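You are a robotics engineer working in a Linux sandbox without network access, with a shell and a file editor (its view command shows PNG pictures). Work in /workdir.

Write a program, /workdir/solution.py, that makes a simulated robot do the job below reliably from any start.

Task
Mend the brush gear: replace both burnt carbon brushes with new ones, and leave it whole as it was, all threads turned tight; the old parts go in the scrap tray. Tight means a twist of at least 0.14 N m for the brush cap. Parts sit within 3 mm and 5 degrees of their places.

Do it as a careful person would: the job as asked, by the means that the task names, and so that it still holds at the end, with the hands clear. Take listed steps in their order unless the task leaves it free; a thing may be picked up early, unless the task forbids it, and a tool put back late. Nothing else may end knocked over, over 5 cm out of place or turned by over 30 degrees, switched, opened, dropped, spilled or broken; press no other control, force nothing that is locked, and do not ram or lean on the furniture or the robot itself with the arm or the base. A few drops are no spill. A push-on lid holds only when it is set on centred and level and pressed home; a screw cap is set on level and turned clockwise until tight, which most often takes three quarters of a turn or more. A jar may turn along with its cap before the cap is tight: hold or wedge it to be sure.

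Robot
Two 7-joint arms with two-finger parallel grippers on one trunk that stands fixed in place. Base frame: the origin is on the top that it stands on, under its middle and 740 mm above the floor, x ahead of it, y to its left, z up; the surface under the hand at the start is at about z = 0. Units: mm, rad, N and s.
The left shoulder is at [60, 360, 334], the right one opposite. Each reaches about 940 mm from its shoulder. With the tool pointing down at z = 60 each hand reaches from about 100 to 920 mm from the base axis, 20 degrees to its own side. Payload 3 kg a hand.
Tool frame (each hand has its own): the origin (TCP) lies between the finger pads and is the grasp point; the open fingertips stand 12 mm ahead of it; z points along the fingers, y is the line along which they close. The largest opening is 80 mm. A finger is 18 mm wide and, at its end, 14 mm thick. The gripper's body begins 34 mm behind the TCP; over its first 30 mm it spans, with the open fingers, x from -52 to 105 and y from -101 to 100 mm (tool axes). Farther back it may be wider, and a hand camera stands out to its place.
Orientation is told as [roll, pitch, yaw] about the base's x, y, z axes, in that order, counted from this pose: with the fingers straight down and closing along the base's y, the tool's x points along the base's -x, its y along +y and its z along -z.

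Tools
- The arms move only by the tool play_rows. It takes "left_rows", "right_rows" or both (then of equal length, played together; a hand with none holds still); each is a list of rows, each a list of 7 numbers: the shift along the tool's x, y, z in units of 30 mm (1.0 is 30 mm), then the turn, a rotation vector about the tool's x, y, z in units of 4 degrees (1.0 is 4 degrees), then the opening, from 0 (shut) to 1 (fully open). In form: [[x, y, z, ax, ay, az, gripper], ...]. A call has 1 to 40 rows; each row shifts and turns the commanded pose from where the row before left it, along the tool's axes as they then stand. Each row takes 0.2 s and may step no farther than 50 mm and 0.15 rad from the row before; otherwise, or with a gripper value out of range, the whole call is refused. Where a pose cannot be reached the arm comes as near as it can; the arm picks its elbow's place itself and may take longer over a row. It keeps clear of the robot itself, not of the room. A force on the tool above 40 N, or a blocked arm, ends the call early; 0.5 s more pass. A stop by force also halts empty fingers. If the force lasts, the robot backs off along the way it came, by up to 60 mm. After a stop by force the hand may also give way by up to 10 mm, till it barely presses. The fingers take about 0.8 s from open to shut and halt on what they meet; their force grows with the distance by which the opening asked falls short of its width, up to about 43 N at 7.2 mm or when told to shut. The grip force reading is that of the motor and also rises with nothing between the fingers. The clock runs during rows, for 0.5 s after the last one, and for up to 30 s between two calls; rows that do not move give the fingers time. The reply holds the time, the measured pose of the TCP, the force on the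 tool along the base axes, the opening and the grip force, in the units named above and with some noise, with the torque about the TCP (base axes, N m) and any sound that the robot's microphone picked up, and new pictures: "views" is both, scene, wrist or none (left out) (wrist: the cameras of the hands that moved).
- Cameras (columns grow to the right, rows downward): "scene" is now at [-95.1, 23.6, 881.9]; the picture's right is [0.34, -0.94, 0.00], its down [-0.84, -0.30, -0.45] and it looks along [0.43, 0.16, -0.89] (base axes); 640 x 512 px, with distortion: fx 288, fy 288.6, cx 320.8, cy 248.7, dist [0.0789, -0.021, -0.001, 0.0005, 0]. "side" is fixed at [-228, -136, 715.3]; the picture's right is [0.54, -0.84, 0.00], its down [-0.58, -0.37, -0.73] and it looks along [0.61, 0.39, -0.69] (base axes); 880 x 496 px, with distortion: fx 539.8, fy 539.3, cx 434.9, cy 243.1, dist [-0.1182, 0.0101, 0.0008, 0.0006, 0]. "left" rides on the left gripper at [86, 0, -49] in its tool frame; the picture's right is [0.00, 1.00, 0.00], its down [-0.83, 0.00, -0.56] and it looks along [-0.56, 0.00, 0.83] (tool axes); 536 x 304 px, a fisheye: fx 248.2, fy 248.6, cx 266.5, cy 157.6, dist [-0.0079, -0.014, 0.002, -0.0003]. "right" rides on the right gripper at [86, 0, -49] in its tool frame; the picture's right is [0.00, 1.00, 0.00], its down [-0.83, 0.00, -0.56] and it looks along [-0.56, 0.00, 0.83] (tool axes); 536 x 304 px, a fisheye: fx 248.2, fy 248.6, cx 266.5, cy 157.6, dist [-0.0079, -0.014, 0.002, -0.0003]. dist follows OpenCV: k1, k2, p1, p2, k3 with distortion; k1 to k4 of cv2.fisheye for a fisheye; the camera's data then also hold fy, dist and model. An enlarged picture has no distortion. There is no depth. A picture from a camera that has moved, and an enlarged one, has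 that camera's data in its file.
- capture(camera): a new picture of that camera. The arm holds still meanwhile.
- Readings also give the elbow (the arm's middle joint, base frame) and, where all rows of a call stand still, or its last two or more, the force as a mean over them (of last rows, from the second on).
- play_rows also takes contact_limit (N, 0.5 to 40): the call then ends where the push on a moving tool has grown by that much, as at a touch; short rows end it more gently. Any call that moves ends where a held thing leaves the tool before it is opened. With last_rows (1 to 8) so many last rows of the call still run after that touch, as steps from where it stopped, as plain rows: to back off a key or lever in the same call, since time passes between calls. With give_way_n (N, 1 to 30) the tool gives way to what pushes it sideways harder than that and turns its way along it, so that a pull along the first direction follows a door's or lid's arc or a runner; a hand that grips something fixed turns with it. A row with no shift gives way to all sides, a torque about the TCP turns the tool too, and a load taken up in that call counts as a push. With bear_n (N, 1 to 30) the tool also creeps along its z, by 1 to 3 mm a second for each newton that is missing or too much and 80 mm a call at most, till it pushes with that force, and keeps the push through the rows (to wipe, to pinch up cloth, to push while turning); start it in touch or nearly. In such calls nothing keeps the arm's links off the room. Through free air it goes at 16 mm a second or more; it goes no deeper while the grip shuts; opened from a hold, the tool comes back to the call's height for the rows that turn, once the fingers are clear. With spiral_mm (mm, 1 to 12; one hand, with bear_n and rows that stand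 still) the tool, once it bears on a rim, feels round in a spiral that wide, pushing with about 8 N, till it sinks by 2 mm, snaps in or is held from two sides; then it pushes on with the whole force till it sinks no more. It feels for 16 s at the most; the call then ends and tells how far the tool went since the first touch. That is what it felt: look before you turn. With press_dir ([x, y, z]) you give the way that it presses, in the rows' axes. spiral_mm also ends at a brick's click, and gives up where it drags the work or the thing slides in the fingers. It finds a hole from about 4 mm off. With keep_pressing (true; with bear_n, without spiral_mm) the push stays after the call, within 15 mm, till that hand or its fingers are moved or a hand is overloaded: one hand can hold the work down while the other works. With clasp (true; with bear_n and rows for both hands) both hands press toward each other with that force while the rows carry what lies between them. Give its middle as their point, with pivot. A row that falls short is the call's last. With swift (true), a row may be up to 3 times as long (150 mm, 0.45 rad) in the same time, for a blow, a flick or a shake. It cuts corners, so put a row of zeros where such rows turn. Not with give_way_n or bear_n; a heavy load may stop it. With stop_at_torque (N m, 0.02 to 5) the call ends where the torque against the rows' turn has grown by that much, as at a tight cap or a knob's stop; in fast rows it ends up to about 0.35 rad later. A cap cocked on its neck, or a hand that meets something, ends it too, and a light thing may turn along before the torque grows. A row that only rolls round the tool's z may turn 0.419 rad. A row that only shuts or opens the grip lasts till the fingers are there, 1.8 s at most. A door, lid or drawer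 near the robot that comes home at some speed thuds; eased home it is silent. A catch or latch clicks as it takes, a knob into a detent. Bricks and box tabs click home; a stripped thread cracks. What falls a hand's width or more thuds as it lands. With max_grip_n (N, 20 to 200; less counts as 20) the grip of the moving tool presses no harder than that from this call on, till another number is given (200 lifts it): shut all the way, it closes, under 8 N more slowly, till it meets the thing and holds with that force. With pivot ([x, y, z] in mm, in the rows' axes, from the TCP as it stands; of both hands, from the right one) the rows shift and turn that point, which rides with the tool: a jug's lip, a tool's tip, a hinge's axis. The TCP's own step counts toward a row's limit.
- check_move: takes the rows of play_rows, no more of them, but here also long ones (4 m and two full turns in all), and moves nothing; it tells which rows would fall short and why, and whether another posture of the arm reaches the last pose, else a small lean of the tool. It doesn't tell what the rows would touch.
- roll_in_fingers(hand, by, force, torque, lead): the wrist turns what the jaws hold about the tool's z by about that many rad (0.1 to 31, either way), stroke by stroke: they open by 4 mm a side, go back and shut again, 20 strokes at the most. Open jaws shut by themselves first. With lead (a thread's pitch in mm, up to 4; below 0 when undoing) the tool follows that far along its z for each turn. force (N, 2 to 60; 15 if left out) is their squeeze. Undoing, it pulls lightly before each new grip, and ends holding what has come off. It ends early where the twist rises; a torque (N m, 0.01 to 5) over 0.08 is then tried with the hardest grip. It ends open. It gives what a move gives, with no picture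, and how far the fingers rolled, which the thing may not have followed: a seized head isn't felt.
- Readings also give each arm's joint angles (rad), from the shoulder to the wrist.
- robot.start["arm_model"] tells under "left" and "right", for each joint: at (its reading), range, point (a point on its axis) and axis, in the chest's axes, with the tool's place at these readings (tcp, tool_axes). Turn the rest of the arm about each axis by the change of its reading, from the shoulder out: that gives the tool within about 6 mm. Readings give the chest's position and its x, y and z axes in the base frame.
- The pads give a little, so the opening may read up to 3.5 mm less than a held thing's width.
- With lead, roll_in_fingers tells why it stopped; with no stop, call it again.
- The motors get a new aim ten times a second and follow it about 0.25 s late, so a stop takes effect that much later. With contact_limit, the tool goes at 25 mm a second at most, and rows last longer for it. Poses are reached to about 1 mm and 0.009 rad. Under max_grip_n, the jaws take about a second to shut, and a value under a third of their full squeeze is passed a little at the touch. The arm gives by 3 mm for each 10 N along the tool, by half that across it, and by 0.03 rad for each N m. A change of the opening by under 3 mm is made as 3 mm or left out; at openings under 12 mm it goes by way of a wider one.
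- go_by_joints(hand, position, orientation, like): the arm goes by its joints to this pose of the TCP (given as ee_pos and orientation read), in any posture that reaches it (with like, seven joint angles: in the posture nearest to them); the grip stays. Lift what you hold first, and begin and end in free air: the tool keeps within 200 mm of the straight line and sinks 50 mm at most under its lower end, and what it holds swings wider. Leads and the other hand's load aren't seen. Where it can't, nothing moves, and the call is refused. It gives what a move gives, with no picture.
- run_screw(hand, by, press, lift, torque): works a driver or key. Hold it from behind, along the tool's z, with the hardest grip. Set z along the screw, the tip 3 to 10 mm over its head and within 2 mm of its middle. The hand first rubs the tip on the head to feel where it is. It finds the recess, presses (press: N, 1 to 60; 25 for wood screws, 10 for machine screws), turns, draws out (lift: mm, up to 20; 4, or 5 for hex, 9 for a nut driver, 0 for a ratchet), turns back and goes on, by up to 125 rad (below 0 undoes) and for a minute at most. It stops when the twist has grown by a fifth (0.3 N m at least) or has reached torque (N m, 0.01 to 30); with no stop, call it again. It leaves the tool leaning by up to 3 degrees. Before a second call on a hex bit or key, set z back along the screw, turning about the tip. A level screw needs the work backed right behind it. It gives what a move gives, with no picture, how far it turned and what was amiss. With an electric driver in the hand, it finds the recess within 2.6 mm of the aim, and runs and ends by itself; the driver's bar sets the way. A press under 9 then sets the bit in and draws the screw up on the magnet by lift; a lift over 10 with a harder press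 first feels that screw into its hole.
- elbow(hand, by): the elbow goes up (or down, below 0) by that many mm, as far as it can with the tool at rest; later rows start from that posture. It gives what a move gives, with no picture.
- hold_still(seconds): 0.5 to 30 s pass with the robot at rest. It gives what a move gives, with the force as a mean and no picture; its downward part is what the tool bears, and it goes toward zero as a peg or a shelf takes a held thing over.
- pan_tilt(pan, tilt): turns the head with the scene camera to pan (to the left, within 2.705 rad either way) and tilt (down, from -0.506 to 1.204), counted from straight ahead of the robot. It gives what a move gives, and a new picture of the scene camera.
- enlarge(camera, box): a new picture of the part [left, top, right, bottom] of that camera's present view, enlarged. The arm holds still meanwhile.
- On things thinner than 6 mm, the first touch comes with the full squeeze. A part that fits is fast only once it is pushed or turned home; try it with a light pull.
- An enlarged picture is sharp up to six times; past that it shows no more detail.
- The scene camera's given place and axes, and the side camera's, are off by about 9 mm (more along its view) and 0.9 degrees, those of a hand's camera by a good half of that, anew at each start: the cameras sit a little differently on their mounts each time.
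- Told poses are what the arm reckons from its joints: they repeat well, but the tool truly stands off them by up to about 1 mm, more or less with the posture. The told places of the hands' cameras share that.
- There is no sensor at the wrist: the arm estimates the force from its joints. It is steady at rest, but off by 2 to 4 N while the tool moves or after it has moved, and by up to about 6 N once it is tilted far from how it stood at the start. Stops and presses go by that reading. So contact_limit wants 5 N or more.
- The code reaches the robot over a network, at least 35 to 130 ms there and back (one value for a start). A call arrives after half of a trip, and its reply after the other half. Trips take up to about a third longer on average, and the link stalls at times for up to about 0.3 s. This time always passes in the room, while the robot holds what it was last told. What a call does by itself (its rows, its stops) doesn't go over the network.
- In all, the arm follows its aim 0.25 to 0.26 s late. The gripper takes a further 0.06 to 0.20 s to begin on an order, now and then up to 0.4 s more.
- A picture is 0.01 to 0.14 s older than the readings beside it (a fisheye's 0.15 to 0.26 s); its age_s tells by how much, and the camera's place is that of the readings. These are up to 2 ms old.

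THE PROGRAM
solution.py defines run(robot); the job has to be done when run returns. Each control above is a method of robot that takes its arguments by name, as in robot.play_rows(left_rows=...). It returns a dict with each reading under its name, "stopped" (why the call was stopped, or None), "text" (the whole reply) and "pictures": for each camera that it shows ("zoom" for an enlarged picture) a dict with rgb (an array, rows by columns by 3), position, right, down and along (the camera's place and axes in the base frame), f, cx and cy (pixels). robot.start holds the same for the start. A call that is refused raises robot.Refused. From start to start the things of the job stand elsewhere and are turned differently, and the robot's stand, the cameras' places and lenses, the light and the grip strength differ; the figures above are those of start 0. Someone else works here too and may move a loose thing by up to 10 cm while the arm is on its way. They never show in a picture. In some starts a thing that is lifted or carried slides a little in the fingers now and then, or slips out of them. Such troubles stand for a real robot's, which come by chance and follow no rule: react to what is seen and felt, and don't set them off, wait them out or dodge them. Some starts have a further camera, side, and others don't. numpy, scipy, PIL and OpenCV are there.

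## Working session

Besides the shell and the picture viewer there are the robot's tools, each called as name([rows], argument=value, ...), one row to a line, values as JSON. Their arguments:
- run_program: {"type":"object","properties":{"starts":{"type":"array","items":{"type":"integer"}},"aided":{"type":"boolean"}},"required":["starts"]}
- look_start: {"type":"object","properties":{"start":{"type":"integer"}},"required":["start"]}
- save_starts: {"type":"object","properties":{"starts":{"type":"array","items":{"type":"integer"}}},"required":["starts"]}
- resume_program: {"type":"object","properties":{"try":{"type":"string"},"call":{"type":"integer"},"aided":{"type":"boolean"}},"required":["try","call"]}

Start 0 reads:
time: 0.0
left_ee_pos: [461.7, 394.8, 331.9]
left_orientation: [0.0, 0.0, 0.0]
left_force: [0.0, 0.0, 0.0]
left_wrist_torque: [0.0, 0.0, 0.0]
left_width: 80.0
left_gripper_force: 0.1
left_joint angles: [-0.103, -0.44, 0.016, 2.524, 0.007, 1.058, -0.093]
left_elbow: [0.1, 353.0, 655.1]
right_ee_pos: [572.2, 19.2, 319.8]
right_orientation: [0.0, 0.0, 0.0]
right_force: [0.0, 0.0, 0.0]
right_wrist_torque: [0.0, 0.0, 0.0]
right_width: 80.0
right_gripper_force: 0.1
right_joint angles: [0.546, 0.281, 0.103, 1.73, -0.031, 1.133, 0.656]
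right_elbow: [198.0, -265.9, 615.1]
chest position: [0.2, 0.0, 334.1]
chest axes: [[1.0, 0.0, 0.0], [0.0, 1.0, 0.0], [0.0, 0.0, 1.0]]
head pan, tilt: [0.349, 1.098]
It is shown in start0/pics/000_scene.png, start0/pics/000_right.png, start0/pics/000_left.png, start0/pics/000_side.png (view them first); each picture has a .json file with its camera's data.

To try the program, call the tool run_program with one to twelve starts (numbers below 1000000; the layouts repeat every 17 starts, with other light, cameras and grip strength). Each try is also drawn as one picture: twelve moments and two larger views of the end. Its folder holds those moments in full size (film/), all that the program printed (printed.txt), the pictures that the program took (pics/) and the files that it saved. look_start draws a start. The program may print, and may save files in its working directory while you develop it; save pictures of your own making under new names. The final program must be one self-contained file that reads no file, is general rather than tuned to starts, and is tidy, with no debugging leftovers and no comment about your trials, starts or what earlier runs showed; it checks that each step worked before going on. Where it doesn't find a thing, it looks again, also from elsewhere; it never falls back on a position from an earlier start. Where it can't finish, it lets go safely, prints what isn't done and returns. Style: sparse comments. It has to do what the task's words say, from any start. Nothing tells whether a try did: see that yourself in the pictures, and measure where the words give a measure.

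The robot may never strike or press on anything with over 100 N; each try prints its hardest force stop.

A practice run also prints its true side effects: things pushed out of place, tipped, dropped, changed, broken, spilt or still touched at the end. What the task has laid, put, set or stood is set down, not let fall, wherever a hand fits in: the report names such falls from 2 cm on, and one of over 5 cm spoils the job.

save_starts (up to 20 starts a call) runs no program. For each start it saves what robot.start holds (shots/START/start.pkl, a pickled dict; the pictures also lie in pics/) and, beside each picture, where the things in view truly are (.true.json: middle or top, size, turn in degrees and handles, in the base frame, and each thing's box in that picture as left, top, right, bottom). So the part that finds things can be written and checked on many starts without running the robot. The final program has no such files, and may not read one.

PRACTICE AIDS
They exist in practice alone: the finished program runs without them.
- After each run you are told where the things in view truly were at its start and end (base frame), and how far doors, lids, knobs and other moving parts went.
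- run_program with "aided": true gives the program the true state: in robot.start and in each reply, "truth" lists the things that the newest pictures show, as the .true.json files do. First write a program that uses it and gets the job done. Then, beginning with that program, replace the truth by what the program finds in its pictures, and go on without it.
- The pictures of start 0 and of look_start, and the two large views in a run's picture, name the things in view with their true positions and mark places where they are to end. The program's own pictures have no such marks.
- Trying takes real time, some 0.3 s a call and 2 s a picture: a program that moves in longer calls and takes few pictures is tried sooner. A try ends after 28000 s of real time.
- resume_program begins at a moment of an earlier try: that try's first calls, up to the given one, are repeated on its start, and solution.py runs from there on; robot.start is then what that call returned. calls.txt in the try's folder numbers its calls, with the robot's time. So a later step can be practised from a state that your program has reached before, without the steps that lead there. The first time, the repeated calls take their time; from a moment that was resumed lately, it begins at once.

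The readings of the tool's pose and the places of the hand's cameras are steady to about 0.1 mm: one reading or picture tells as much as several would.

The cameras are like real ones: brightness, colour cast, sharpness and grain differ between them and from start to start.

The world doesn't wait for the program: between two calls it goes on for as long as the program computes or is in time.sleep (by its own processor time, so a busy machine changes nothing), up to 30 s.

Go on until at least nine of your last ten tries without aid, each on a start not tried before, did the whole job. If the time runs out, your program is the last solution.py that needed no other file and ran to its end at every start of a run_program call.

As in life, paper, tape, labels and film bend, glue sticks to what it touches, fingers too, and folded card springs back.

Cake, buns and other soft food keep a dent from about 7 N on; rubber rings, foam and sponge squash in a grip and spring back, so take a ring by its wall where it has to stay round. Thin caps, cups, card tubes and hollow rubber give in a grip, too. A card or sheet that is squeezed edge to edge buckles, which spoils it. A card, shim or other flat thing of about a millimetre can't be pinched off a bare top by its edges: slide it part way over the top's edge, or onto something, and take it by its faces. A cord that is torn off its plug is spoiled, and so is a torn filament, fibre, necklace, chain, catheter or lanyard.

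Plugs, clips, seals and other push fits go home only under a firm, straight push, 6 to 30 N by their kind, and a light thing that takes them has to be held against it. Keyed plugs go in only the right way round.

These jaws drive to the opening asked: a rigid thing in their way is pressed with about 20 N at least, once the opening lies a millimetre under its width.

```bash
cd /workdir; ls -laR . | head -50; cat start0/pics/*.json | head -150; nproc; free -g
```

```text
.:
total 16
drwxr-xr-x  4 agent agent 4096 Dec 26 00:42 .
drwxr-xr-x 22 root  root  4096 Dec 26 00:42 ..
drwxr-xr-x  2 agent agent 4096 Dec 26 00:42 pics
drwxr-xr-x  3 agent agent 4096 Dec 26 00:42 start0

./pics:
total 8
drwxr-xr-x 2 agent agent 4096 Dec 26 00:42 .
drwxr-xr-x 4 agent agent 4096 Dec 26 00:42 ..

./start0:
total 12
drwxr-xr-x 3 agent agent 4096 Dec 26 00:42 .
drwxr-xr-x 4 agent agent 4096 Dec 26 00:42 ..
drwxr-xr-x 2 agent agent 4096 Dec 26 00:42 pics

./start0/pics:
total 1448
drwxr-xr-x 2 agent agent   4096 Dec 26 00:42 .
drwxr-xr-x 3 agent agent   4096 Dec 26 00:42 ..
-rw-r--r-- 1 agent agent    268 Jan  1  1970 000_left.json
-rw-r--r-- 1 agent agent 234140 Jan  1  1970 000_left.png
-rw-r--r-- 1 agent agent    264 Jan  1  1970 000_right.json
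-rw-r--r-- 1 agent agent 236208 Jan  1  1970 000_right.png
-rw-r--r-- 1 agent agent    270 Jan  1  1970 000_scene.json
-rw-r--r-- 1 agent agent 391245 Jan  1  1970 000_scene.png
-rw-r--r-- 1 agent agent    271 Jan  1  1970 000_side.json
-rw-r--r-- 1 agent agent 586721 Jan  1  1970 000_side.png
{"position": [375.2, 395.6, 380.3], "right": [0.0011, 1.0, 0.0011], "down": [0.8267, -0.0015, 0.5627], "along": [0.5627, 0.0003, -0.8267], "f": 248.2, "cx": 266.5, "cy": 157.6, "fy": 248.6, "dist": [-0.0079, -0.014, 0.002, -0.0003], "model": "fisheye", "age_s": 0.211}{"position": [487.6, 19.9, 368.9], "right": [0.0, 1.0, 0.0014], "down": [0.8267, -0.0008, 0.5627], "along": [0.5627, 0.0012, -0.8267], "f": 248.2, "cx": 266.5, "cy": 157.6, "fy": 248.6, "dist": [-0.0079, -0.014, 0.002, -0.0003], "model": "fisheye", "age_s": 0.162}{"position": [-95.1, 23.6, 881.9], "right": [0.3417, -0.9398, 0.0], "down": [-0.837, -0.3043, -0.4548], "along": [0.4274, 0.1554, -0.8906], "f": 288.0, "cx": 320.8, "cy": 248.7, "fy": 288.6, "dist": [0.0789, -0.021, -0.001, 0.0005, 0], "model": "radial", "age_s": 0.036}{"position": [-228.0, -136.0, 715.3], "right": [0.5425, -0.84, 0.0], "down": [-0.5763, -0.3722, -0.7276], "along": [0.6112, 0.3948, -0.686], "f": 539.8, "cx": 434.9, "cy": 243.1, "fy": 539.3, "dist": [-0.1182, 0.0101, 0.0008, 0.0006, 0], "model": "radial", "age_s": 0.07}2
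               total        used        free      shared  buff/cache   available
Mem:               3           0           3           0           0           3
Swap:              0           0           0
```

View /workdir/start0/pics/000_scene.png

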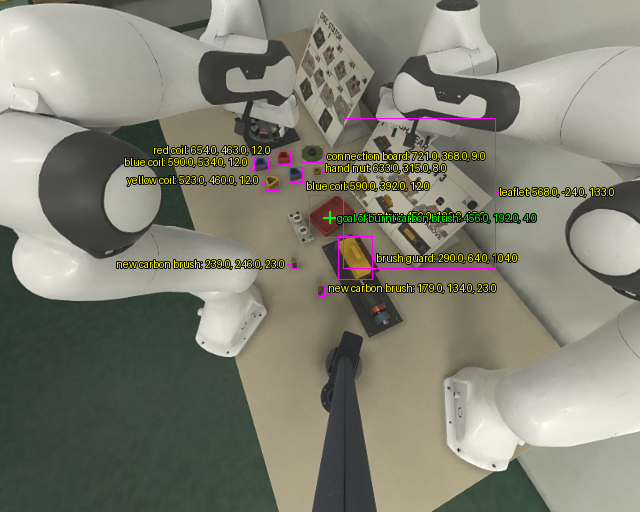

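View /workdir/start0/pics/000_side.png

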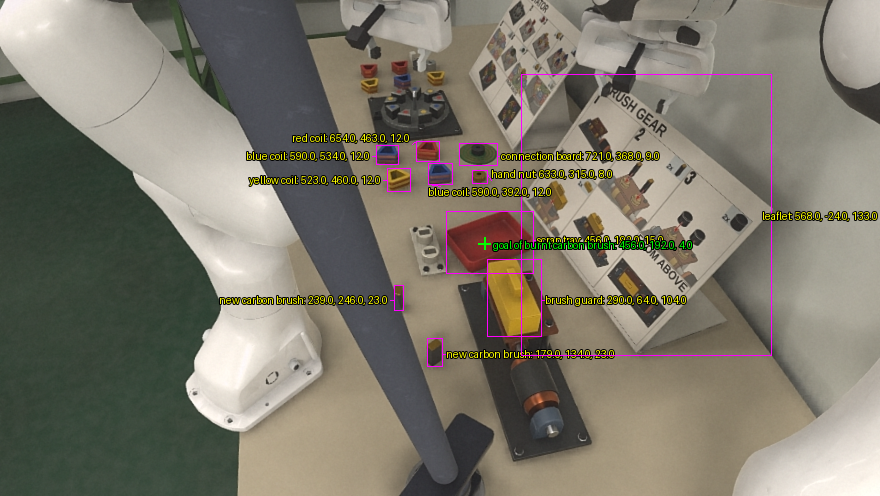

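View /workdir/start0/pics/000_right.png

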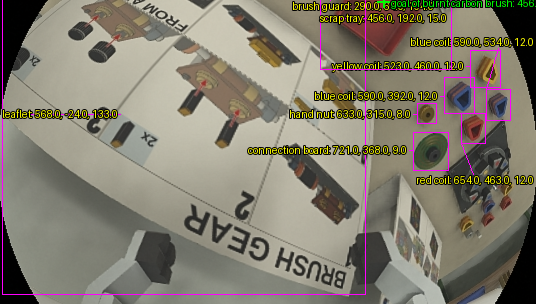

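View /workdir/start0/pics/000_left.png

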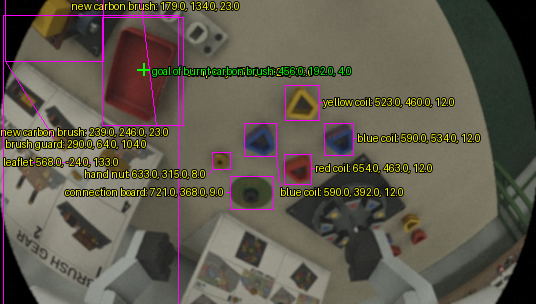

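save_starts(starts=[0,1,2,3,4,5,6,7,8,9,10,11,12,13,14,15,16])

```text
shots/0: start.pkl, pics/000_scene.true.json, pics/000_right.true.json, pics/000_left.true.json, pics/000_side.true.json
shots/1: start.pkl, pics/000_scene.true.json, pics/000_right.true.json, pics/000_left.true.json, pics/000_side.true.json
shots/2: start.pkl, pics/000_scene.true.json, pics/000_right.true.json, pics/000_left.true.json, pics/000_side.true.json
shots/3: start.pkl, pics/000_scene.true.json, pics/000_right.true.json, pics/000_left.true.json, pics/000_side.true.json
shots/4: start.pkl, pics/000_scene.true.json, pics/000_right.true.json, pics/000_left.true.json, pics/000_side.true.json
shots/5: start.pkl, pics/000_scene.true.json, pics/000_right.true.json, pics/000_left.true.json, pics/000_side.true.json
shots/6: start.pkl, pics/000_scene.true.json, pics/000_right.true.json, pics/000_left.true.json, pics/000_side.true.json
shots/7: start.pkl, pics/000_scene.true.json, pics/000_right.true.json, pics/000_left.true.json, pics/000_side.true.json
shots/8: start.pkl, pics/000_scene.true.json, pics/000_right.true.json, pics/000_left.true.json, pics/000_side.true.json
shots/9: start.pkl, pics/000_scene.true.json, pics/000_right.true.json, pics/000_left.true.json, pics/000_side.true.json
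shots/10: start.pkl, pics/000_scene.true.json, pics/000_right.true.json, pics/000_left.true.json, pics/000_side.true.json
shots/11: start.pkl, pics/000_scene.true.json, pics/000_right.true.json, pics/000_left.true.json, pics/000_side.true.json
shots/12: start.pkl, pics/000_scene.true.json, pics/000_right.true.json, pics/000_left.true.json, pics/000_side.true.json
shots/13: start.pkl, pics/000_scene.true.json, pics/000_right.true.json, pics/000_left.true.json, pics/000_side.true.json
shots/14: start.pkl, pics/000_scene.true.json, pics/000_right.true.json, pics/000_left.true.json, pics/000_side.true.json
shots/15: start.pkl, pics/000_scene.true.json, pics/000_right.true.json, pics/000_left.true.json, pics/000_side.true.json
shots/16: start.pkl, pics/000_scene.true.json, pics/000_right.true.json, pics/000_left.true.json, pics/000_side.true.json
```

```bash
cd /workdir; ls shots/0 shots/0/pics; cat shots/0/pics/000_scene.true.json; echo; python3 -c "
import pickle
d=pickle.load(open('shots/0/start.pkl','rb'))
for k,v in d.items():
    if k=='pictures':
        for c,p in v.items(): print(c,{a:(b.shape if a=='rgb' else b) for a,b in p.items()})
    else: print(k,':',v)
"; python3 -V; pip list 2>/dev/null
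```

```text
shots/0:
pics
start.pkl

shots/0/pics:
000_left.json
000_left.png
000_left.true.json
000_right.json
000_right.png
000_right.true.json
000_scene.json
000_scene.png
000_scene.true.json
000_side.json
000_side.png
000_side.true.json
{"time_s": 0.0, "things": [{"name": "new carbon brush", "centre": [179.0, 134.0, 23.0], "size": [12.0, 20.0, 46.0], "yaw": -106.0, "tilt": 0, "foot_top_z": [0.0, 46.0], "box": [317, 285, 324, 296]}, {"name": "new carbon brush", "centre": [239.0, 246.0, 23.0], "size": [12.0, 20.0, 46.0], "yaw": 113.0, "tilt": 0, "foot_top_z": [0.0, 46.0], "box": [291, 257, 297, 268]}, {"name": "brush guard", "centre": [290.0, 64.0, 104.0], "size": [117.0, 47.0, 60.0], "yaw": -135.0, "tilt": 0, "foot_top_z": [74.0, 134.0], "box": [338, 236, 372, 279]}, {"name": "scrap", "top": [456.0, 192.0, 4.0], "size": [134.0, 94.0], "yaw": 151.0}, {"name": "leaflet", "centre": [568.0, -24.0, 133.0], "size": [420.0, 193.0, 265.0], "yaw": -127.0, "tilt": 0, "foot_top_z": [0.0, 265.0], "box": [343, 118, 495, 268]}, {"name": "yellow coil", "centre": [523.0, 460.0, 12.0], "size": [44.0, 51.0, 24.0], "yaw": -116.0, "tilt": 0, "foot_top_z": [0.0, 24.0], "box": [265, 175, 279, 190]}, {"name": "blue coil", "centre": [590.0, 392.0, 12.0], "size": [44.0, 51.0, 24.0], "yaw": -139.0, "tilt": 0, "foot_top_z": [0.0, 24.0], "box": [289, 167, 302, 182]}, {"name": "blue coil", "centre": [590.0, 534.0, 12.0], "size": [44.0, 51.0, 24.0], "yaw": -150.0, "tilt": 0, "foot_top_z": [0.0, 24.0], "box": [254, 157, 268, 171]}, {"name": "hand nut", "centre": [633.0, 315.0, 8.0], "size": [32.0, 32.0, 16.0], "yaw": -135.0, "tilt": 0, "foot_top_z": [0.0, 16.0], "box": [313, 167, 321, 175]}, {"name": "scrap tray", "centre": [456.0, 192.0, 15.0], "size": [140.0, 100.0, 30.0], "yaw": 151.0, "tilt":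 0, "foot_top_z": [0.0, 30.0], "box": [309, 195, 355, 237]}, {"name": "red coil", "centre": [654.0, 463.0, 12.0], "size": [44.0, 51.0, 24.0], "yaw": -155.0, "tilt": 0, "foot_top_z": [0.0, 24.0], "box": [277, 151, 290, 164]}, {"name": "connection board", "centre": [721.0, 368.0, 9.0], "size": [90.0, 90.0, 18.0], "yaw": -135.0, "tilt": 0, "foot_top_z": [0.0, 18.0], "box": [301, 145, 323, 162]}]}
stopped : None
text : time: 0.0
left_ee_pos: [461.7, 394.8, 331.9]
left_orientation: [0.0, 0.0, 0.0]
left_force: [0.0, 0.0, 0.0]
left_wrist_torque: [0.0, 0.0, 0.0]
left_width: 80.0
left_gripper_force: 0.1
left_joint angles: [-0.103, -0.44, 0.016, 2.524, 0.007, 1.058, -0.093]
left_elbow: [0.1, 353.0, 655.1]
right_ee_pos: [572.2, 19.2, 319.8]
right_orientation: [0.0, 0.0, 0.0]
right_force: [0.0, 0.0, 0.0]
right_wrist_torque: [0.0, 0.0, 0.0]
right_width: 80.0
right_gripper_force: 0.1
right_joint angles: [0.546, 0.281, 0.103, 1.73, -0.031, 1.133, 0.656]
right_elbow: [198.0, -265.9, 615.1]
chest position: [0.2, 0.0, 334.1]
chest axes: [[1.0, 0.0, 0.0], [0.0, 1.0, 0.0], [0.0, 0.0, 1.0]]
head pan, tilt: [0.349, 1.098]
time : 0.0
left_ee_pos : [461.7, 394.8, 331.9]
left_orientation : [0.0, 0.0, 0.0]
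left_force : [0.0, 0.0, 0.0]
left_wrist_torque : [0.0, 0.0, 0.0]
left_width : 80.0
left_gripper_force : 0.1
left_joint angles : [-0.103, -0.44, 0.016, 2.524, 0.007, 1.058, -0.093]
left_elbow : [0.1, 353.0, 655.1]
right_ee_pos : [572.2, 19.2, 319.8]
right_orientation : [0.0, 0.0, 0.0]
right_force : [0.0, 0.0, 0.0]
right_wrist_torque : [0.0, 0.0, 0.0]
right_width : 80.0
right_gripper_force : 0.1
right_joint angles : [0.546, 0.281, 0.103, 1.73, -0.031, 1.133, 0.656]
right_elbow : [198.0, -265.9, 615.1]
chest position : [0.2, 0.0, 334.1]
chest axes : [[1.0, 0.0, 0.0], [0.0, 1.0, 0.0], [0.0, 0.0, 1.0]]
head pan, tilt : [0.349, 1.098]
scene {'position': array([-95.1,  23.6, 881.9]), 'right': array([ 0.3417, -0.9398,  0.    ]), 'down': array([-0.837 , -0.3043, -0.4548]), 'along': array([ 0.4274,  0.1554, -0.8906]), 'f': 288.0, 'cx': 320.8, 'cy': 248.7, 'fy': 288.6, 'dist': array([ 0.0789, -0.021 , -0.001 ,  0.0005,  0.    ]), 'model': 'radial', 'age_s': 0.036, 'rgb': (512, 640, 3)}
right {'position': array([487.6,  19.9, 368.9]), 'right': array([0.    , 1.    , 0.0014]), 'down': array([ 8.267e-01, -8.000e-04,  5.627e-01]), 'along': array([ 0.5627,  0.0012, -0.8267]), 'f': 248.2, 'cx': 266.5, 'cy': 157.6, 'fy': 248.6, 'dist': array([-0.0079, -0.014 ,  0.002 , -0.0003]), 'model': 'fisheye', 'age_s': 0.162, 'rgb': (304, 536, 3)}
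left {'position': array([375.2, 395.6, 380.3]), 'right': array([0.0011, 1.    , 0.0011]), 'down': array([ 0.8267, -0.0015,  0.5627]), 'along': array([ 5.627e-01,  3.000e-04, -8.267e-01]), 'f': 248.2, 'cx': 266.5, 'cy': 157.6, 'fy': 248.6, 'dist': array([-0.0079, -0.014 ,  0.002 , -0.0003]), 'model': 'fisheye', 'age_s': 0.211, 'rgb': (304, 536, 3)}
side {'position': array([-228. , -136. ,  715.3]), 'right': array([ 0.5425, -0.84  ,  0.    ]), 'down': array([-0.5763, -0.3722, -0.7276]), 'along': array([ 0.6112,  0.3948, -0.686 ]), 'f': 539.8, 'cx': 434.9, 'cy': 243.1, 'fy': 539.3, 'dist': array([-0.1182,  0.0101,  0.0008,  0.0006,  0.    ]), 'model': 'radial', 'age_s': 0.07, 'rgb': (496, 880, 3)}
arm_model : {'left': {'at': [-0.1028, -0.44017, 0.01536, 2.52305, 0.00698, 1.05854, -0.09303], 'range': [[-2.86234, 2.86234], [-1.72788, 1.72788], [-2.86234, 2.86234], [0.10472, 3.03687], [-2.86234, 2.86234], [-0.57596, 3.12414], [-3.64774, 2.07694]], 'point': [[60.0, 360.0, 0.0], [60.0, 360.0, 0.0], [-73.9, 346.2, 285.9], [0.4, 352.6, 321.1], [374.0, 386.6, 204.8], [374.0, 386.6, 204.8], [461.7, 394.8, 97.8]], 'axis': [[0.0, 0.0, -1.0], [-0.1026, 0.9947, 0.0], [0.4238, 0.0437, -0.9047], [-0.0888, 0.996, 0.0065], [-0.868, -0.0806, 0.4901], [-0.0922, 0.9957, 0.0004], [-0.0001, -0.0004, 1.0]], 'slides': [False, False, False, False, False, False, False], 'tcp': [461.7, 394.8, -2.2], 'tool_axes': [[-1.0, 0.0007, -0.0001], [0.0007, 1.0, 0.0004], [0.0001, 0.0004, -1.0]]}, 'right': {'at': [0.54542, 0.28135, 0.10263, 1.7291, -0.03107, 1.13254, 0.65712], 'range': [[-2.86234, 2.86234], [-1.72788, 1.72788], [-2.86234, 2.86234], [0.10472, 3.03687], [-2.86234, 2.86234], [-0.57596, 3.12414], [-3.64774, 2.07694]], 'point': [[60.0, -360.0, 0.0], [60.0, -360.0, 0.0], [135.0, -314.5, 303.6], [198.0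, -266.4, 280.8], [502.5, -34.5, 192.7], [502.5, -34.5, 192.7], [572.2, 19.3, 85.7]], 'axis': [[0.0, 0.0, 1.0], [-0.5188, 0.8549, 0.0], [0.2373, 0.144, 0.9607], [-0.6003, 0.7993, 0.0285], [0.7168, 0.5534, -0.4241], [-0.611, 0.7916, 0.0003], [0.0001, 0.0005, -1.0]], 'slides': [False, False, False, False, False, False, False], 'tcp': [572.2, 19.3, -14.3], 'tool_axes': [[-1.0, -0.0003, -0.0001], [-0.0003, 1.0, 0.0005], [0.0001, 0.0005, -1.0]]}}
Python 3.13.15
```

```bash
cd /workdir; python3 -c "
import json,glob,pickle
for s in range(17):
    seen={}
    for f in glob.glob(f'shots/{s}/pics/*.true.json'):
        for t in json.load(open(f))['things']:
            seen[(t['name'],tuple(t.get('centre',t.get('top'))))]=t
    d=pickle.load(open(f'shots/{s}/start.pkl','rb'))
    print(s,list(d['pictures']),d['left_ee_pos'],d['right_ee_pos'],d['head pan, tilt'],d['chest position'], d['left_orientation'],d['right_orientation'])
    for k,t in sorted(seen.items()):
        print('    ',k,t['size'],t['yaw'])
"; python3 -c "
import cv2,scipy,numpy,PIL;print(cv2.__version__,scipy.__version__,numpy.__version__,PIL.__version__)"; python3 -c "import matplotlib"; python3 -c "import torch"; python3 -c "import sklearn"; which gcc g++
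```

```text
0 ['scene', 'right', 'left', 'side'] [461.7, 394.8, 331.9] [572.2, 19.2, 319.8] [0.349, 1.098] [0.2, 0.0, 334.1] [0.0, 0.0, 0.0] [0.0, 0.0, 0.0]
     ('blue coil', (590.0, 392.0, 12.0)) [44.0, 51.0, 24.0] -139.0
     ('blue coil', (590.0, 534.0, 12.0)) [44.0, 51.0, 24.0] -150.0
     ('brush guard', (290.0, 64.0, 104.0)) [117.0, 47.0, 60.0] -135.0
     ('connection board', (721.0, 368.0, 9.0)) [90.0, 90.0, 18.0] -135.0
     ('hand nut', (633.0, 315.0, 8.0)) [32.0, 32.0, 16.0] -135.0
     ('leaflet', (568.0, -24.0, 133.0)) [420.0, 193.0, 265.0] -127.0
     ('new carbon brush', (179.0, 134.0, 23.0)) [12.0, 20.0, 46.0] -106.0
     ('new carbon brush', (239.0, 246.0, 23.0)) [12.0, 20.0, 46.0] 113.0
     ('red coil', (654.0, 463.0, 12.0)) [44.0, 51.0, 24.0] -155.0
     ('scrap', (456.0, 192.0, 4.0)) [134.0, 94.0] 151.0
     ('scrap tray', (456.0, 192.0, 15.0)) [140.0, 100.0, 30.0] 151.0
     ('yellow coil', (523.0, 460.0, 12.0)) [44.0, 51.0, 24.0] -116.0
1 ['scene', 'right', 'left', 'side'] [428.1, 552.6, 343.9] [597.4, -15.4, 310.6] [0.36, 1.026] [0.1, 0.1, 334.0] [0.0, 0.0, 0.0] [0.0, 0.0, 0.0]
     ('blue coil', (626.0, 428.0, 12.0)) [44.0, 51.0, 24.0] -139.0
     ('blue coil', (626.0, 569.0, 12.0)) [44.0, 51.0, 24.0] -150.0
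     ('brush guard', (325.0, 99.0, 104.0)) [117.0, 47.0, 60.0] -135.0
     ('leaflet', (639.0, 59.0, 133.0)) [420.0, 193.0, 265.0] -130.0
     ('new carbon brush', (231.0, 426.0, 23.0)) [12.0, 20.0, 46.0] 59.0
     ('new carbon brush', (340.0, 293.0, 23.0)) [12.0, 20.0, 46.0] 44.0
     ('red coil', (689.0, 499.0, 12.0)) [44.0, 51.0, 24.0] -155.0
     ('scrap', (487.0, 224.0, 4.0)) [134.0, 94.0] -30.0
     ('scrap tray', (487.0, 224.0, 15.0)) [140.0, 100.0, 30.0] -30.0
     ('yellow coil', (559.0, 495.0, 12.0)) [44.0, 51.0, 24.0] -116.0
2 ['scene', 'right', 'left', 'side'] [484.0, 465.4, 318.5] [618.9, -19.2, 412.5] [0.51, 1.045] [0.1, -0.0, 333.9] [0.0, 0.0, 0.0] [0.0, 0.0, 0.0]
     ('blue coil', (626.0, 428.0, 12.0)) [44.0, 51.0, 24.0] -139.0
     ('blue coil', (626.0, 569.0, 12.0)) [44.0, 51.0, 24.0] -150.0
     ('brush guard', (325.0, 99.0, 104.0)) [117.0, 47.0, 60.0] -135.0
     ('connection board', (757.0, 403.0, 9.0)) [90.0, 90.0, 18.0] -135.0
     ('hand nut', (668.0, 350.0, 8.0)) [32.0, 32.0, 16.0] -135.0
     ('leaflet', (550.0, -36.0, 133.0)) [420.0, 193.0, 265.0] -120.0
     ('new carbon brush', (259.0, 173.0, 23.0)) [12.0, 20.0, 46.0] 34.0
     ('new carbon brush', (384.0, 428.0, 23.0)) [12.0, 20.0, 46.0] -92.0
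     ('red coil', (689.0, 499.0, 12.0)) [44.0, 51.0, 24.0] -155.0
     ('scrap', (512.0, 263.0, 4.0)) [134.0, 94.0] 54.0
     ('scrap tray', (512.0, 263.0, 15.0)) [140.0, 100.0, 30.0] 54.0
     ('yellow coil', (559.0, 495.0, 12.0)) [44.0, 51.0, 24.0] -116.0
3 ['scene', 'right', 'left', 'side'] [576.5, 308.9, 383.3] [446.2, -190.7, 311.1] [0.129, 1.182] [-0.1, 0.0, 334.1] [0.0, 0.0, 0.0] [0.0, 0.0, 0.0]
     ('blue coil', (520.0, 322.0, 12.0)) [44.0, 51.0, 24.0] -139.0
     ('blue coil', (520.0, 463.0, 12.0)) [44.0, 51.0, 24.0] -150.0
     ('brush guard', (219.0, -7.0, 104.0)) [117.0, 47.0, 60.0] -135.0
     ('connection board', (651.0, 297.0, 9.0)) [90.0, 90.0, 18.0] -135.0
     ('hand nut', (562.0, 244.0, 8.0)) [32.0, 32.0, 16.0] -135.0
     ('leaflet', (510.0, -24.0, 133.0)) [420.0, 193.0, 265.0] -135.0
     ('new carbon brush', (94.0, 56.0, 23.0)) [12.0, 20.0, 46.0] -133.0
     ('new carbon brush', (189.0, 81.0, 23.0)) [12.0, 20.0, 46.0] 163.0
     ('red coil', (583.0, 392.0, 12.0)) [44.0, 51.0, 24.0] -155.0
     ('scrap', (369.0, 123.0, 4.0)) [134.0, 94.0] 135.0
     ('scrap tray', (369.0, 123.0, 15.0)) [140.0, 100.0, 30.0] 135.0
     ('yellow coil', (453.0, 389.0, 12.0)) [44.0, 51.0, 24.0] -116.0
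4 ['scene', 'right', 'left', 'side'] [405.2, 497.5, 419.2] [484.3, 15.0, 383.7] [0.14, 1.07] [0.1, 0.1, 333.8] [0.0, 0.0, 0.0] [0.0, 0.0, 0.002]
     ('brush guard', (325.0, 99.0, 104.0)) [117.0, 47.0, 60.0] -135.0
     ('leaflet', (596.0, 25.0, 133.0)) [420.0, 193.0, 265.0] -140.0
     ('new carbon brush', (225.0, 216.0, 23.0)) [12.0, 20.0, 46.0] -112.0
     ('new carbon brush', (255.0, 184.0, 23.0)) [12.0, 20.0, 46.0] 30.0
     ('scrap', (485.0, 221.0, 4.0)) [134.0, 94.0] 169.0
     ('scrap tray', (485.0, 221.0, 15.0)) [140.0, 100.0, 30.0] 169.0
     ('yellow coil', (559.0, 495.0, 12.0)) [44.0, 51.0, 24.0] -116.0
5 ['scene', 'right', 'left', 'side'] [412.5, 344.0, 388.5] [582.6, -103.5, 416.1] [0.227, 1.131] [0.2, -0.1, 334.1] [0.0, 0.002, 0.0] [0.0, 0.0, 0.0]
     ('blue coil', (555.0, 357.0, 12.0)) [44.0, 51.0, 24.0] -139.0
     ('blue coil', (555.0, 499.0, 12.0)) [44.0, 51.0, 24.0] -150.0
     ('brush guard', (255.0, 28.0, 104.0)) [117.0, 47.0, 60.0] -135.0
     ('hand nut', (598.0, 279.0, 8.0)) [32.0, 32.0, 16.0] -135.0
     ('leaflet', (523.0, -34.0, 133.0)) [420.0, 193.0, 265.0] -132.0
     ('new carbon brush', (134.0, 94.0, 23.0)) [12.0, 20.0, 46.0] 109.0
     ('new carbon brush', (252.0, 280.0, 23.0)) [12.0, 20.0, 46.0] 91.0
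     ('red coil', (619.0, 428.0, 12.0)) [44.0, 51.0, 24.0] -155.0
     ('scrap', (418.0, 164.0, 4.0)) [134.0, 94.0] -148.0
     ('scrap tray', (418.0, 164.0, 15.0)) [140.0, 100.0, 30.0] -148.0
     ('yellow coil', (488.0, 424.0, 12.0)) [44.0, 51.0, 24.0] -116.0
6 ['scene', 'right', 'left', 'side'] [423.3, 445.6, 400.9] [602.8, -42.3, 408.5] [0.307, 1.084] [-0.0, -0.1, 334.0] [0.0, 0.0, 0.0] [0.001, 0.002, 0.0]
     ('blue coil', (590.0, 392.0, 12.0)) [44.0, 51.0, 24.0] -139.0
     ('blue coil', (590.0, 534.0, 12.0)) [44.0, 51.0, 24.0] -150.0
     ('brush guard', (290.0, 64.0, 104.0)) [117.0, 47.0, 60.0] -135.0
     ('leaflet', (601.0, 29.0, 133.0)) [420.0, 193.0, 265.0] -143.0
     ('new carbon brush', (184.0, 124.0, 23.0)) [12.0, 20.0, 46.0] 146.0
     ('new carbon brush', (294.0, 317.0, 23.0)) [12.0, 20.0, 46.0] -151.0
     ('scrap', (481.0, 197.0, 4.0)) [134.0, 94.0] -124.0
     ('yellow coil', (523.0, 460.0, 12.0)) [44.0, 51.0, 24.0] -116.0
7 ['scene', 'right', 'left', 'side'] [453.9, 326.2, 325.9] [484.2, -23.1, 336.1] [0.449, 1.087] [-0.0, 0.1, 333.9] [-0.002, 0.005, 0.0] [0.0, 0.0, 0.0]
     ('blue coil', (590.0, 392.0, 12.0)) [44.0, 51.0, 24.0] -139.0
     ('blue coil', (590.0, 534.0, 12.0)) [44.0, 51.0, 24.0] -150.0
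     ('brush guard', (290.0, 64.0, 104.0)) [117.0, 47.0, 60.0] -135.0
     ('connection board', (721.0, 368.0, 9.0)) [90.0, 90.0, 18.0] -135.0
     ('hand nut', (633.0, 315.0, 8.0)) [32.0, 32.0, 16.0] -135.0
     ('leaflet', (590.0, -2.0, 133.0)) [420.0, 193.0, 265.0] -136.0
     ('new carbon brush', (159.0, 182.0, 23.0)) [12.0, 20.0, 46.0] -9.0
     ('new carbon brush', (529.0, 237.0, 23.0)) [12.0, 20.0, 46.0] 172.0
     ('red coil', (654.0, 463.0, 12.0)) [44.0, 51.0, 24.0] -155.0
     ('scrap', (458.0, 144.0, 4.0)) [134.0, 94.0] 134.0
     ('scrap tray', (458.0, 144.0, 15.0)) [140.0, 100.0, 30.0] 134.0
     ('yellow coil', (523.0, 460.0, 12.0)) [44.0, 51.0, 24.0] -116.0
8 ['scene', 'right', 'left', 'side'] [439.2, 357.8, 367.2] [540.7, -24.6, 335.0] [0.225, 1.077] [-0.1, -0.1, 333.9] [0.0, 0.0, 0.0] [0.0, 0.0, 0.0]
     ('blue coil', (590.0, 392.0, 12.0)) [44.0, 51.0, 24.0] -139.0
     ('blue coil', (590.0, 534.0, 12.0)) [44.0, 51.0, 24.0] -150.0
     ('brush guard', (290.0, 64.0, 104.0)) [117.0, 47.0, 60.0] -135.0
     ('hand nut', (633.0, 315.0, 8.0)) [32.0, 32.0, 16.0] -135.0
     ('leaflet', (559.0, -50.0, 133.0)) [420.0, 193.0, 265.0] -136.0
     ('new carbon brush', (156.0, 149.0, 23.0)) [12.0, 20.0, 46.0] 9.0
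     ('new carbon brush', (394.0, 89.0, 31.0)) [12.0, 20.0, 46.0] 41.0
     ('red coil', (654.0, 463.0, 12.0)) [44.0, 51.0, 24.0] -155.0
     ('scrap', (503.0, 215.0, 4.0)) [134.0, 94.0] -91.0
     ('scrap tray', (503.0, 215.0, 15.0)) [140.0, 100.0, 30.0] -91.0
     ('yellow coil', (523.0, 460.0, 12.0)) [44.0, 51.0, 24.0] -116.0
9 ['scene', 'right', 'left', 'side'] [493.1, 456.1, 308.8] [618.9, 3.8, 367.5] [0.291, 1.047] [-0.0, -0.2, 333.9] [0.0, 0.002, 0.002] [0.0, 0.0, 0.0]
     ('blue coil', (626.0, 428.0, 12.0)) [44.0, 51.0, 24.0] -139.0
     ('blue coil', (626.0, 569.0, 12.0)) [44.0, 51.0, 24.0] -150.0
     ('brush guard', (325.0, 99.0, 104.0)) [117.0, 47.0, 60.0] -135.0
     ('connection board', (757.0, 403.0, 9.0)) [90.0, 90.0, 18.0] -135.0
     ('hand nut', (668.0, 350.0, 8.0)) [32.0, 32.0, 16.0] -135.0
     ('leaflet', (655.0, 48.0, 133.0)) [420.0, 193.0, 265.0] -129.0
     ('new carbon brush', (215.0, 138.0, 23.0)) [12.0, 20.0, 46.0] -101.0
     ('new carbon brush', (330.0, 239.0, 23.0)) [12.0, 20.0, 46.0] -20.0
     ('red coil', (689.0, 499.0, 12.0)) [44.0, 51.0, 24.0] -155.0
     ('scrap', (518.0, 227.0, 4.0)) [134.0, 94.0] 132.0
     ('scrap tray', (518.0, 227.0, 15.0)) [140.0, 100.0, 30.0] 132.0
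     ('yellow coil', (559.0, 495.0, 12.0)) [44.0, 51.0, 24.0] -116.0
10 ['scene', 'right', 'left', 'side'] [434.9, 352.6, 345.1] [608.5, -57.4, 344.9] [0.293, 1.059] [-0.1, 0.0, 333.8] [0.0, 0.0, 0.0] [0.0, 0.0, -0.005]
     ('blue coil', (590.0, 392.0, 12.0)) [44.0, 51.0, 24.0] -139.0
     ('blue coil', (590.0, 534.0, 12.0)) [44.0, 51.0, 24.0] -150.0
     ('brush guard', (290.0, 64.0, 104.0)) [117.0, 47.0, 60.0] -135.0
     ('connection board', (721.0, 368.0, 9.0)) [90.0, 90.0, 18.0] -135.0
     ('hand nut', (633.0, 315.0, 8.0)) [32.0, 32.0, 16.0] -135.0
     ('leaflet', (531.0, 22.0, 133.0)) [420.0, 193.0, 265.0] -136.0
     ('new carbon brush', (215.0, 248.0, 23.0)) [12.0, 20.0, 46.0] 82.0
     ('new carbon brush', (275.0, 221.0, 23.0)) [12.0, 20.0, 46.0] -135.0
     ('red coil', (654.0, 463.0, 12.0)) [44.0, 51.0, 24.0] -155.0
     ('scrap', (459.0, 222.0, 4.0)) [134.0, 94.0] -135.0
     ('scrap tray', (459.0, 222.0, 15.0)) [140.0, 100.0, 30.0] -135.0
     ('yellow coil', (523.0, 460.0, 12.0)) [44.0, 51.0, 24.0] -116.0
11 ['scene', 'right', 'left', 'side'] [409.5, 381.7, 364.3] [480.4, -66.1, 403.5] [0.164, 1.07] [-0.1, -0.3, 334.2] [-0.002, 0.0, -0.002] [0.0, 0.0, 0.001]
     ('blue coil', (590.0, 392.0, 12.0)) [44.0, 51.0, 24.0] -139.0
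     ('blue coil', (590.0, 534.0, 12.0)) [44.0, 51.0, 24.0] -150.0
     ('brush guard', (290.0, 64.0, 104.0)) [117.0, 47.0, 60.0] -135.0
     ('hand nut', (633.0, 315.0, 8.0)) [32.0, 32.0, 16.0] -135.0
     ('leaflet', (561.0, -50.0, 133.0)) [420.0, 193.0, 265.0] -142.0
     ('new carbon brush', (232.0, 167.0, 23.0)) [12.0, 20.0, 46.0] 140.0
     ('new carbon brush', (460.0, 364.0, 23.0)) [12.0, 20.0, 46.0] -171.0
     ('red coil', (654.0, 463.0, 12.0)) [44.0, 51.0, 24.0] -155.0
     ('scrap', (492.0, 188.0, 4.0)) [134.0, 94.0] -117.0
     ('scrap tray', (492.0, 188.0, 15.0)) [140.0, 100.0, 30.0] -117.0
     ('yellow coil', (523.0, 460.0, 12.0)) [44.0, 51.0, 24.0] -116.0
12 ['scene', 'right', 'left', 'side'] [512.3, 434.9, 325.8] [598.3, -28.0, 353.9] [0.187, 1.054] [-0.1, -0.0, 334.0] [0.0, 0.0, 0.0] [0.0, 0.0, 0.0]
     ('blue coil', (590.0, 392.0, 12.0)) [44.0, 51.0, 24.0] -139.0
     ('blue coil', (590.0, 534.0, 12.0)) [44.0, 51.0, 24.0] -150.0
     ('brush guard', (290.0, 64.0, 104.0)) [117.0, 47.0, 60.0] -135.0
     ('connection board', (721.0, 368.0, 9.0)) [90.0, 90.0, 18.0] -135.0
     ('hand nut', (633.0, 315.0, 8.0)) [32.0, 32.0, 16.0] -135.0
     ('leaflet', (561.0, -9.0, 133.0)) [420.0, 193.0, 265.0] -127.0
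     ('new carbon brush', (296.0, 248.0, 23.0)) [12.0, 20.0, 46.0] 165.0
     ('new carbon brush', (406.0, 158.0, 6.0)) [12.0, 20.0, 46.0] 85.0
     ('red coil', (654.0, 463.0, 12.0)) [44.0, 51.0, 24.0] -155.0
     ('scrap', (484.0, 214.0, 4.0)) [134.0, 94.0] -146.0
     ('scrap tray', (484.0, 214.0, 15.0)) [140.0, 100.0, 30.0] -146.0
     ('yellow coil', (523.0, 460.0, 12.0)) [44.0, 51.0, 24.0] -116.0
13 ['scene', 'right', 'left', 'side'] [441.6, 506.3, 386.3] [562.6, -9.9, 316.7] [0.66, 1.082] [-0.2, 0.0, 334.1] [0.0, 0.0, 0.0] [0.0, 0.0, 0.0]
     ('blue coil', (590.0, 392.0, 12.0)) [44.0, 51.0, 24.0] -139.0
     ('blue coil', (590.0, 534.0, 12.0)) [44.0, 51.0, 24.0] -150.0
     ('brush guard', (290.0, 64.0, 104.0)) [117.0, 47.0, 60.0] -135.0
     ('leaflet', (558.0, -40.0, 133.0)) [420.0, 193.0, 265.0] -144.0
     ('new carbon brush', (327.0, 311.0, 23.0)) [12.0, 20.0, 46.0] 62.0
     ('new carbon brush', (430.0, 430.0, 23.0)) [12.0, 20.0, 46.0] 156.0
     ('red coil', (654.0, 463.0, 12.0)) [44.0, 51.0, 24.0] -155.0
     ('scrap', (462.0, 209.0, 4.0)) [134.0, 94.0] -146.0
     ('scrap tray', (462.0, 209.0, 15.0)) [140.0, 100.0, 30.0] -146.0
     ('yellow coil', (523.0, 460.0, 12.0)) [44.0, 51.0, 24.0] -116.0
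14 ['scene', 'right', 'left', 'side'] [444.3, 437.5, 362.8] [481.9, -53.5, 389.1] [0.424, 1.091] [-0.0, 0.1, 333.9] [-0.002, -0.001, 0.002] [0.0, 0.0, 0.002]
     ('blue coil', (590.0, 392.0, 12.0)) [44.0, 51.0, 24.0] -139.0
     ('blue coil', (590.0, 534.0, 12.0)) [44.0, 51.0, 24.0] -150.0
     ('brush guard', (290.0, 64.0, 104.0)) [117.0, 47.0, 60.0] -135.0
     ('hand nut', (633.0, 315.0, 8.0)) [32.0, 32.0, 16.0] -135.0
     ('leaflet', (612.0, 7.0, 133.0)) [420.0, 193.0, 265.0] -143.0
     ('new carbon brush', (164.0, 131.0, 23.0)) [12.0, 20.0, 46.0] 95.0
     ('new carbon brush', (399.0, 200.0, 6.0)) [12.0, 20.0, 46.0] -172.0
     ('red coil', (654.0, 463.0, 12.0)) [44.0, 51.0, 24.0] -155.0
     ('scrap', (495.0, 240.0, 4.0)) [134.0, 94.0] -128.0
     ('scrap tray', (495.0, 240.0, 15.0)) [140.0, 100.0, 30.0] -128.0
     ('yellow coil', (523.0, 460.0, 12.0)) [44.0, 51.0, 24.0] -116.0
15 ['scene', 'right', 'left', 'side'] [482.0, 443.8, 347.2] [482.1, -54.9, 381.1] [0.119, 1.073] [0.0, -0.1, 334.1] [-0.001, 0.0, 0.002] [0.0, 0.0, 0.0]
     ('blue coil', (590.0, 392.0, 12.0)) [44.0, 51.0, 24.0] -139.0
     ('blue coil', (590.0, 534.0, 12.0)) [44.0, 51.0, 24.0] -150.0
     ('brush guard', (290.0, 64.0, 104.0)) [117.0, 47.0, 60.0] -135.0
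     ('connection board', (721.0, 368.0, 9.0)) [90.0, 90.0, 18.0] -135.0
     ('hand nut', (633.0, 315.0, 8.0)) [32.0, 32.0, 16.0] -135.0
     ('leaflet', (556.0, -63.0, 133.0)) [420.0, 193.0, 265.0] -142.0
     ('new carbon brush', (241.0, 256.0, 23.0)) [12.0, 20.0, 46.0] 0.0
     ('new carbon brush', (382.0, -24.0, 23.0)) [12.0, 20.0, 46.0] -84.0
     ('red coil', (654.0, 463.0, 12.0)) [44.0, 51.0, 24.0] -155.0
     ('scrap', (490.0, 194.0, 4.0)) [134.0, 94.0] -147.0
     ('scrap tray', (490.0, 194.0, 15.0)) [140.0, 100.0, 30.0] -147.0
     ('yellow coil', (523.0, 460.0, 12.0)) [44.0, 51.0, 24.0] -116.0
16 ['scene', 'right', 'left', 'side'] [472.7, 382.7, 316.1] [480.6, -62.4, 332.3] [0.51, 0.951] [-0.2, -0.2, 334.0] [0.0, 0.0, 0.0] [-0.002, 0.002, 0.002]
     ('blue coil', (590.0, 392.0, 12.0)) [44.0, 51.0, 24.0] -139.0
     ('blue coil', (590.0, 534.0, 12.0)) [44.0, 51.0, 24.0] -150.0
     ('brush guard', (290.0, 64.0, 104.0)) [117.0, 47.0, 60.0] -135.0
     ('connection board', (721.0, 368.0, 9.0)) [90.0, 90.0, 18.0] -135.0
     ('hand nut', (633.0, 315.0, 8.0)) [32.0, 32.0, 16.0] -135.0
     ('leaflet', (539.0, -44.0, 133.0)) [420.0, 193.0, 265.0] -135.0
     ('new carbon brush', (154.0, 131.0, 23.0)) [12.0, 20.0, 46.0] -133.0
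     ('new carbon brush', (326.0, -24.0, 23.0)) [12.0, 20.0, 46.0] 0.0
     ('red coil', (654.0, 463.0, 12.0)) [44.0, 51.0, 24.0] -155.0
     ('scrap', (487.0, 162.0, 4.0)) [134.0, 94.0] -129.0
     ('scrap tray', (487.0, 162.0, 15.0)) [140.0, 100.0, 30.0] -129.0
     ('yellow coil', (523.0, 460.0, 12.0)) [44.0, 51.0, 24.0] -116.0
4.12.0 1.16.1 2.3.5 12.3.0Traceback (most recent call last):
  File "<string>", line 1, in <module>
    import matplotlib
ModuleNotFoundError: No module named 'matplotlib'
Traceback (most recent call last):
  File "<string>", line 1, in <module>
    import torch
ModuleNotFoundError: No module named 'torch'
Traceback (most recent call last):
  File "<string>", line 1, in <module>
    import sklearn
ModuleNotFoundError: No module named 'sklearn'
which: no gcc in (/usr/local/sbin:/usr/local/bin:/usr/sbin:/usr/bin:/sbin:/bin)
which: no g++ in (/usr/local/sbin:/usr/local/bin:/usr/sbin:/usr/bin:/sbin:/bin)
```

```bash
cd /workdir; mkdir -p tmp; python3 -c "
import cv2,numpy as np
ims=[cv2.imread(f'shots/{s}/pics/000_scene.png') for s in range(17)]
print([i.shape for i in ims])
ims=[cv2.resize(i,(640,512)) for i in ims]
ims.append(np.zeros_like(ims[0]))
for k in range(3):
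    g=np.vstack([np.hstack(ims[6*k:6*k+3]),np.hstack(ims[6*k+3:6*k+6])])
    cv2.imwrite(f'tmp/scenes{k}.png',g)
"
```

```text
[(512, 640, 3), (512, 640, 3), (512, 640, 3), (512, 640, 3), (512, 640, 3), (512, 640, 3), (512, 640, 3), (512, 640, 3), (512, 640, 3), (512, 640, 3), (512, 640, 3), (512, 640, 3), (512, 640, 3), (512, 640, 3), (512, 640, 3), (512, 640, 3), (512, 640, 3)]
```

View /workdir/tmp/scenes0.png

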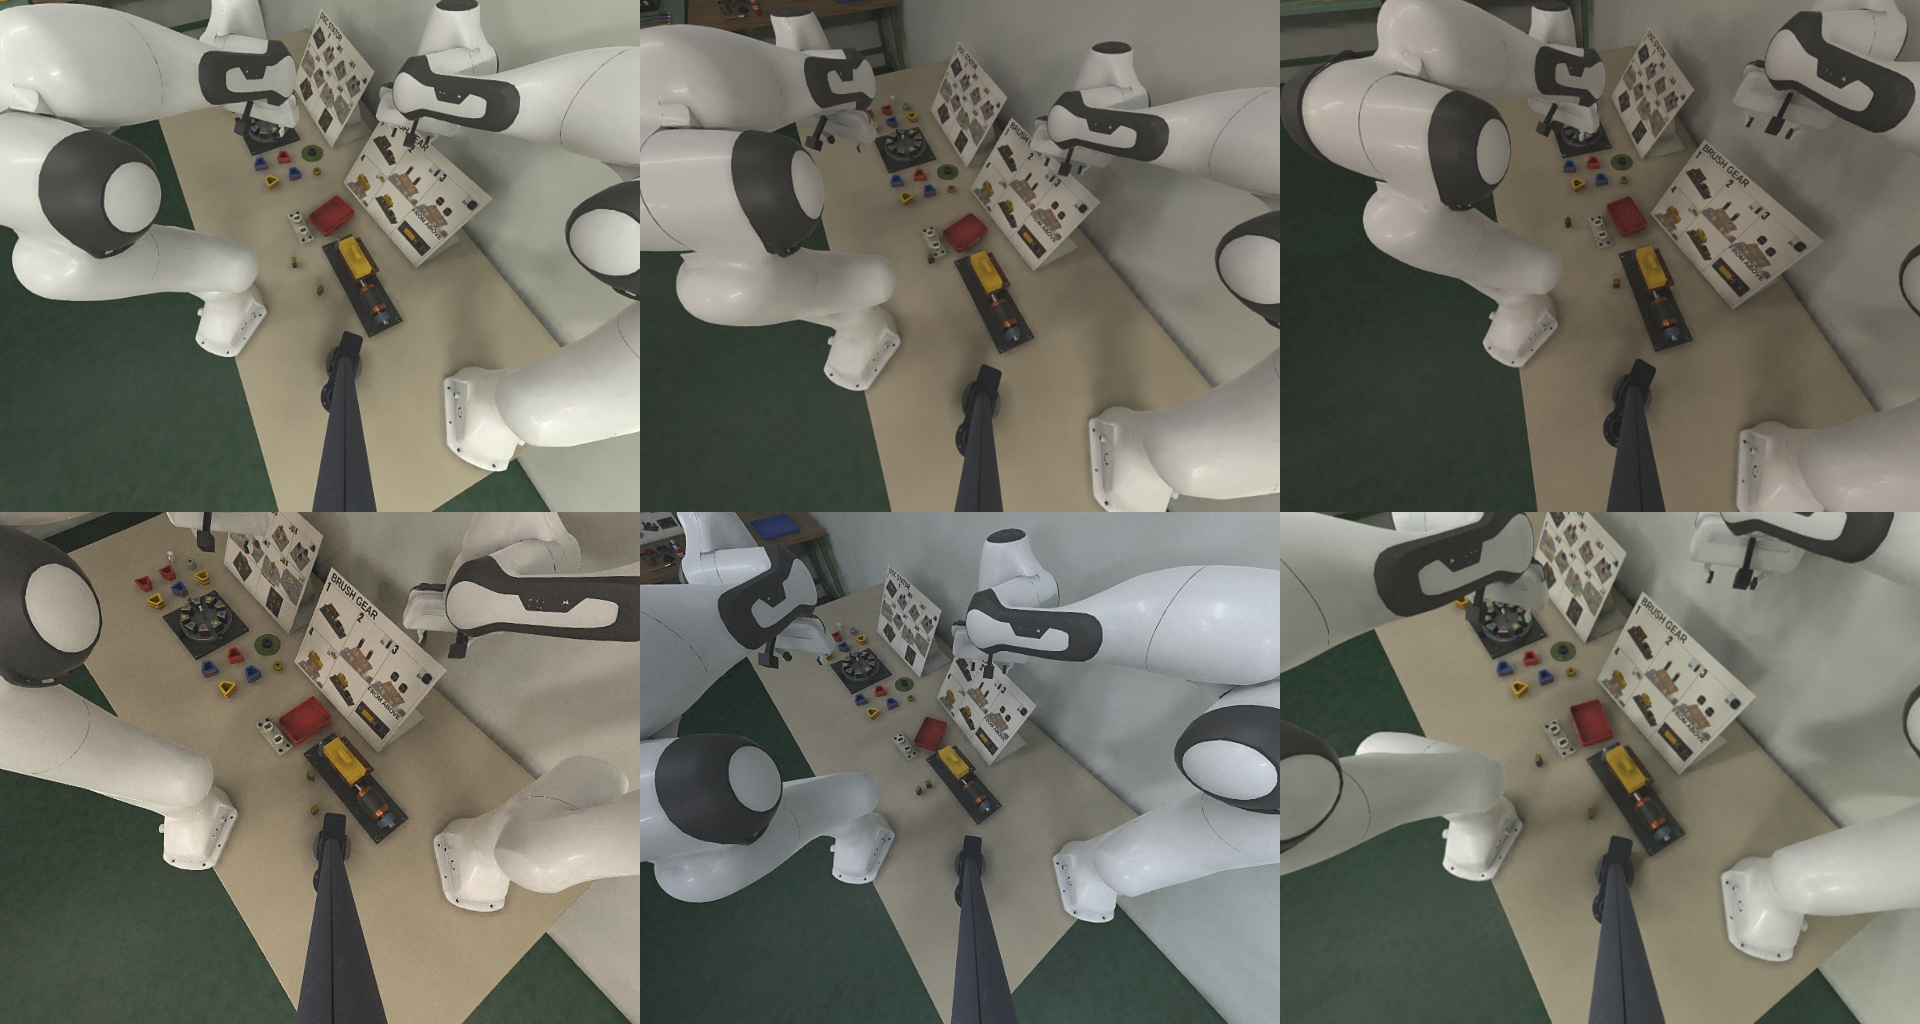

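```bash
cd /workdir; python3 -c "
import cv2,numpy as np
i=cv2.imread('shots/0/pics/000_side.png')
cv2.imwrite('tmp/a.png',cv2.resize(i[60:480,370:800],None,fx=3,fy=3,interpolation=cv2.INTER_CUBIC))
"
```

```text
(no output)
```

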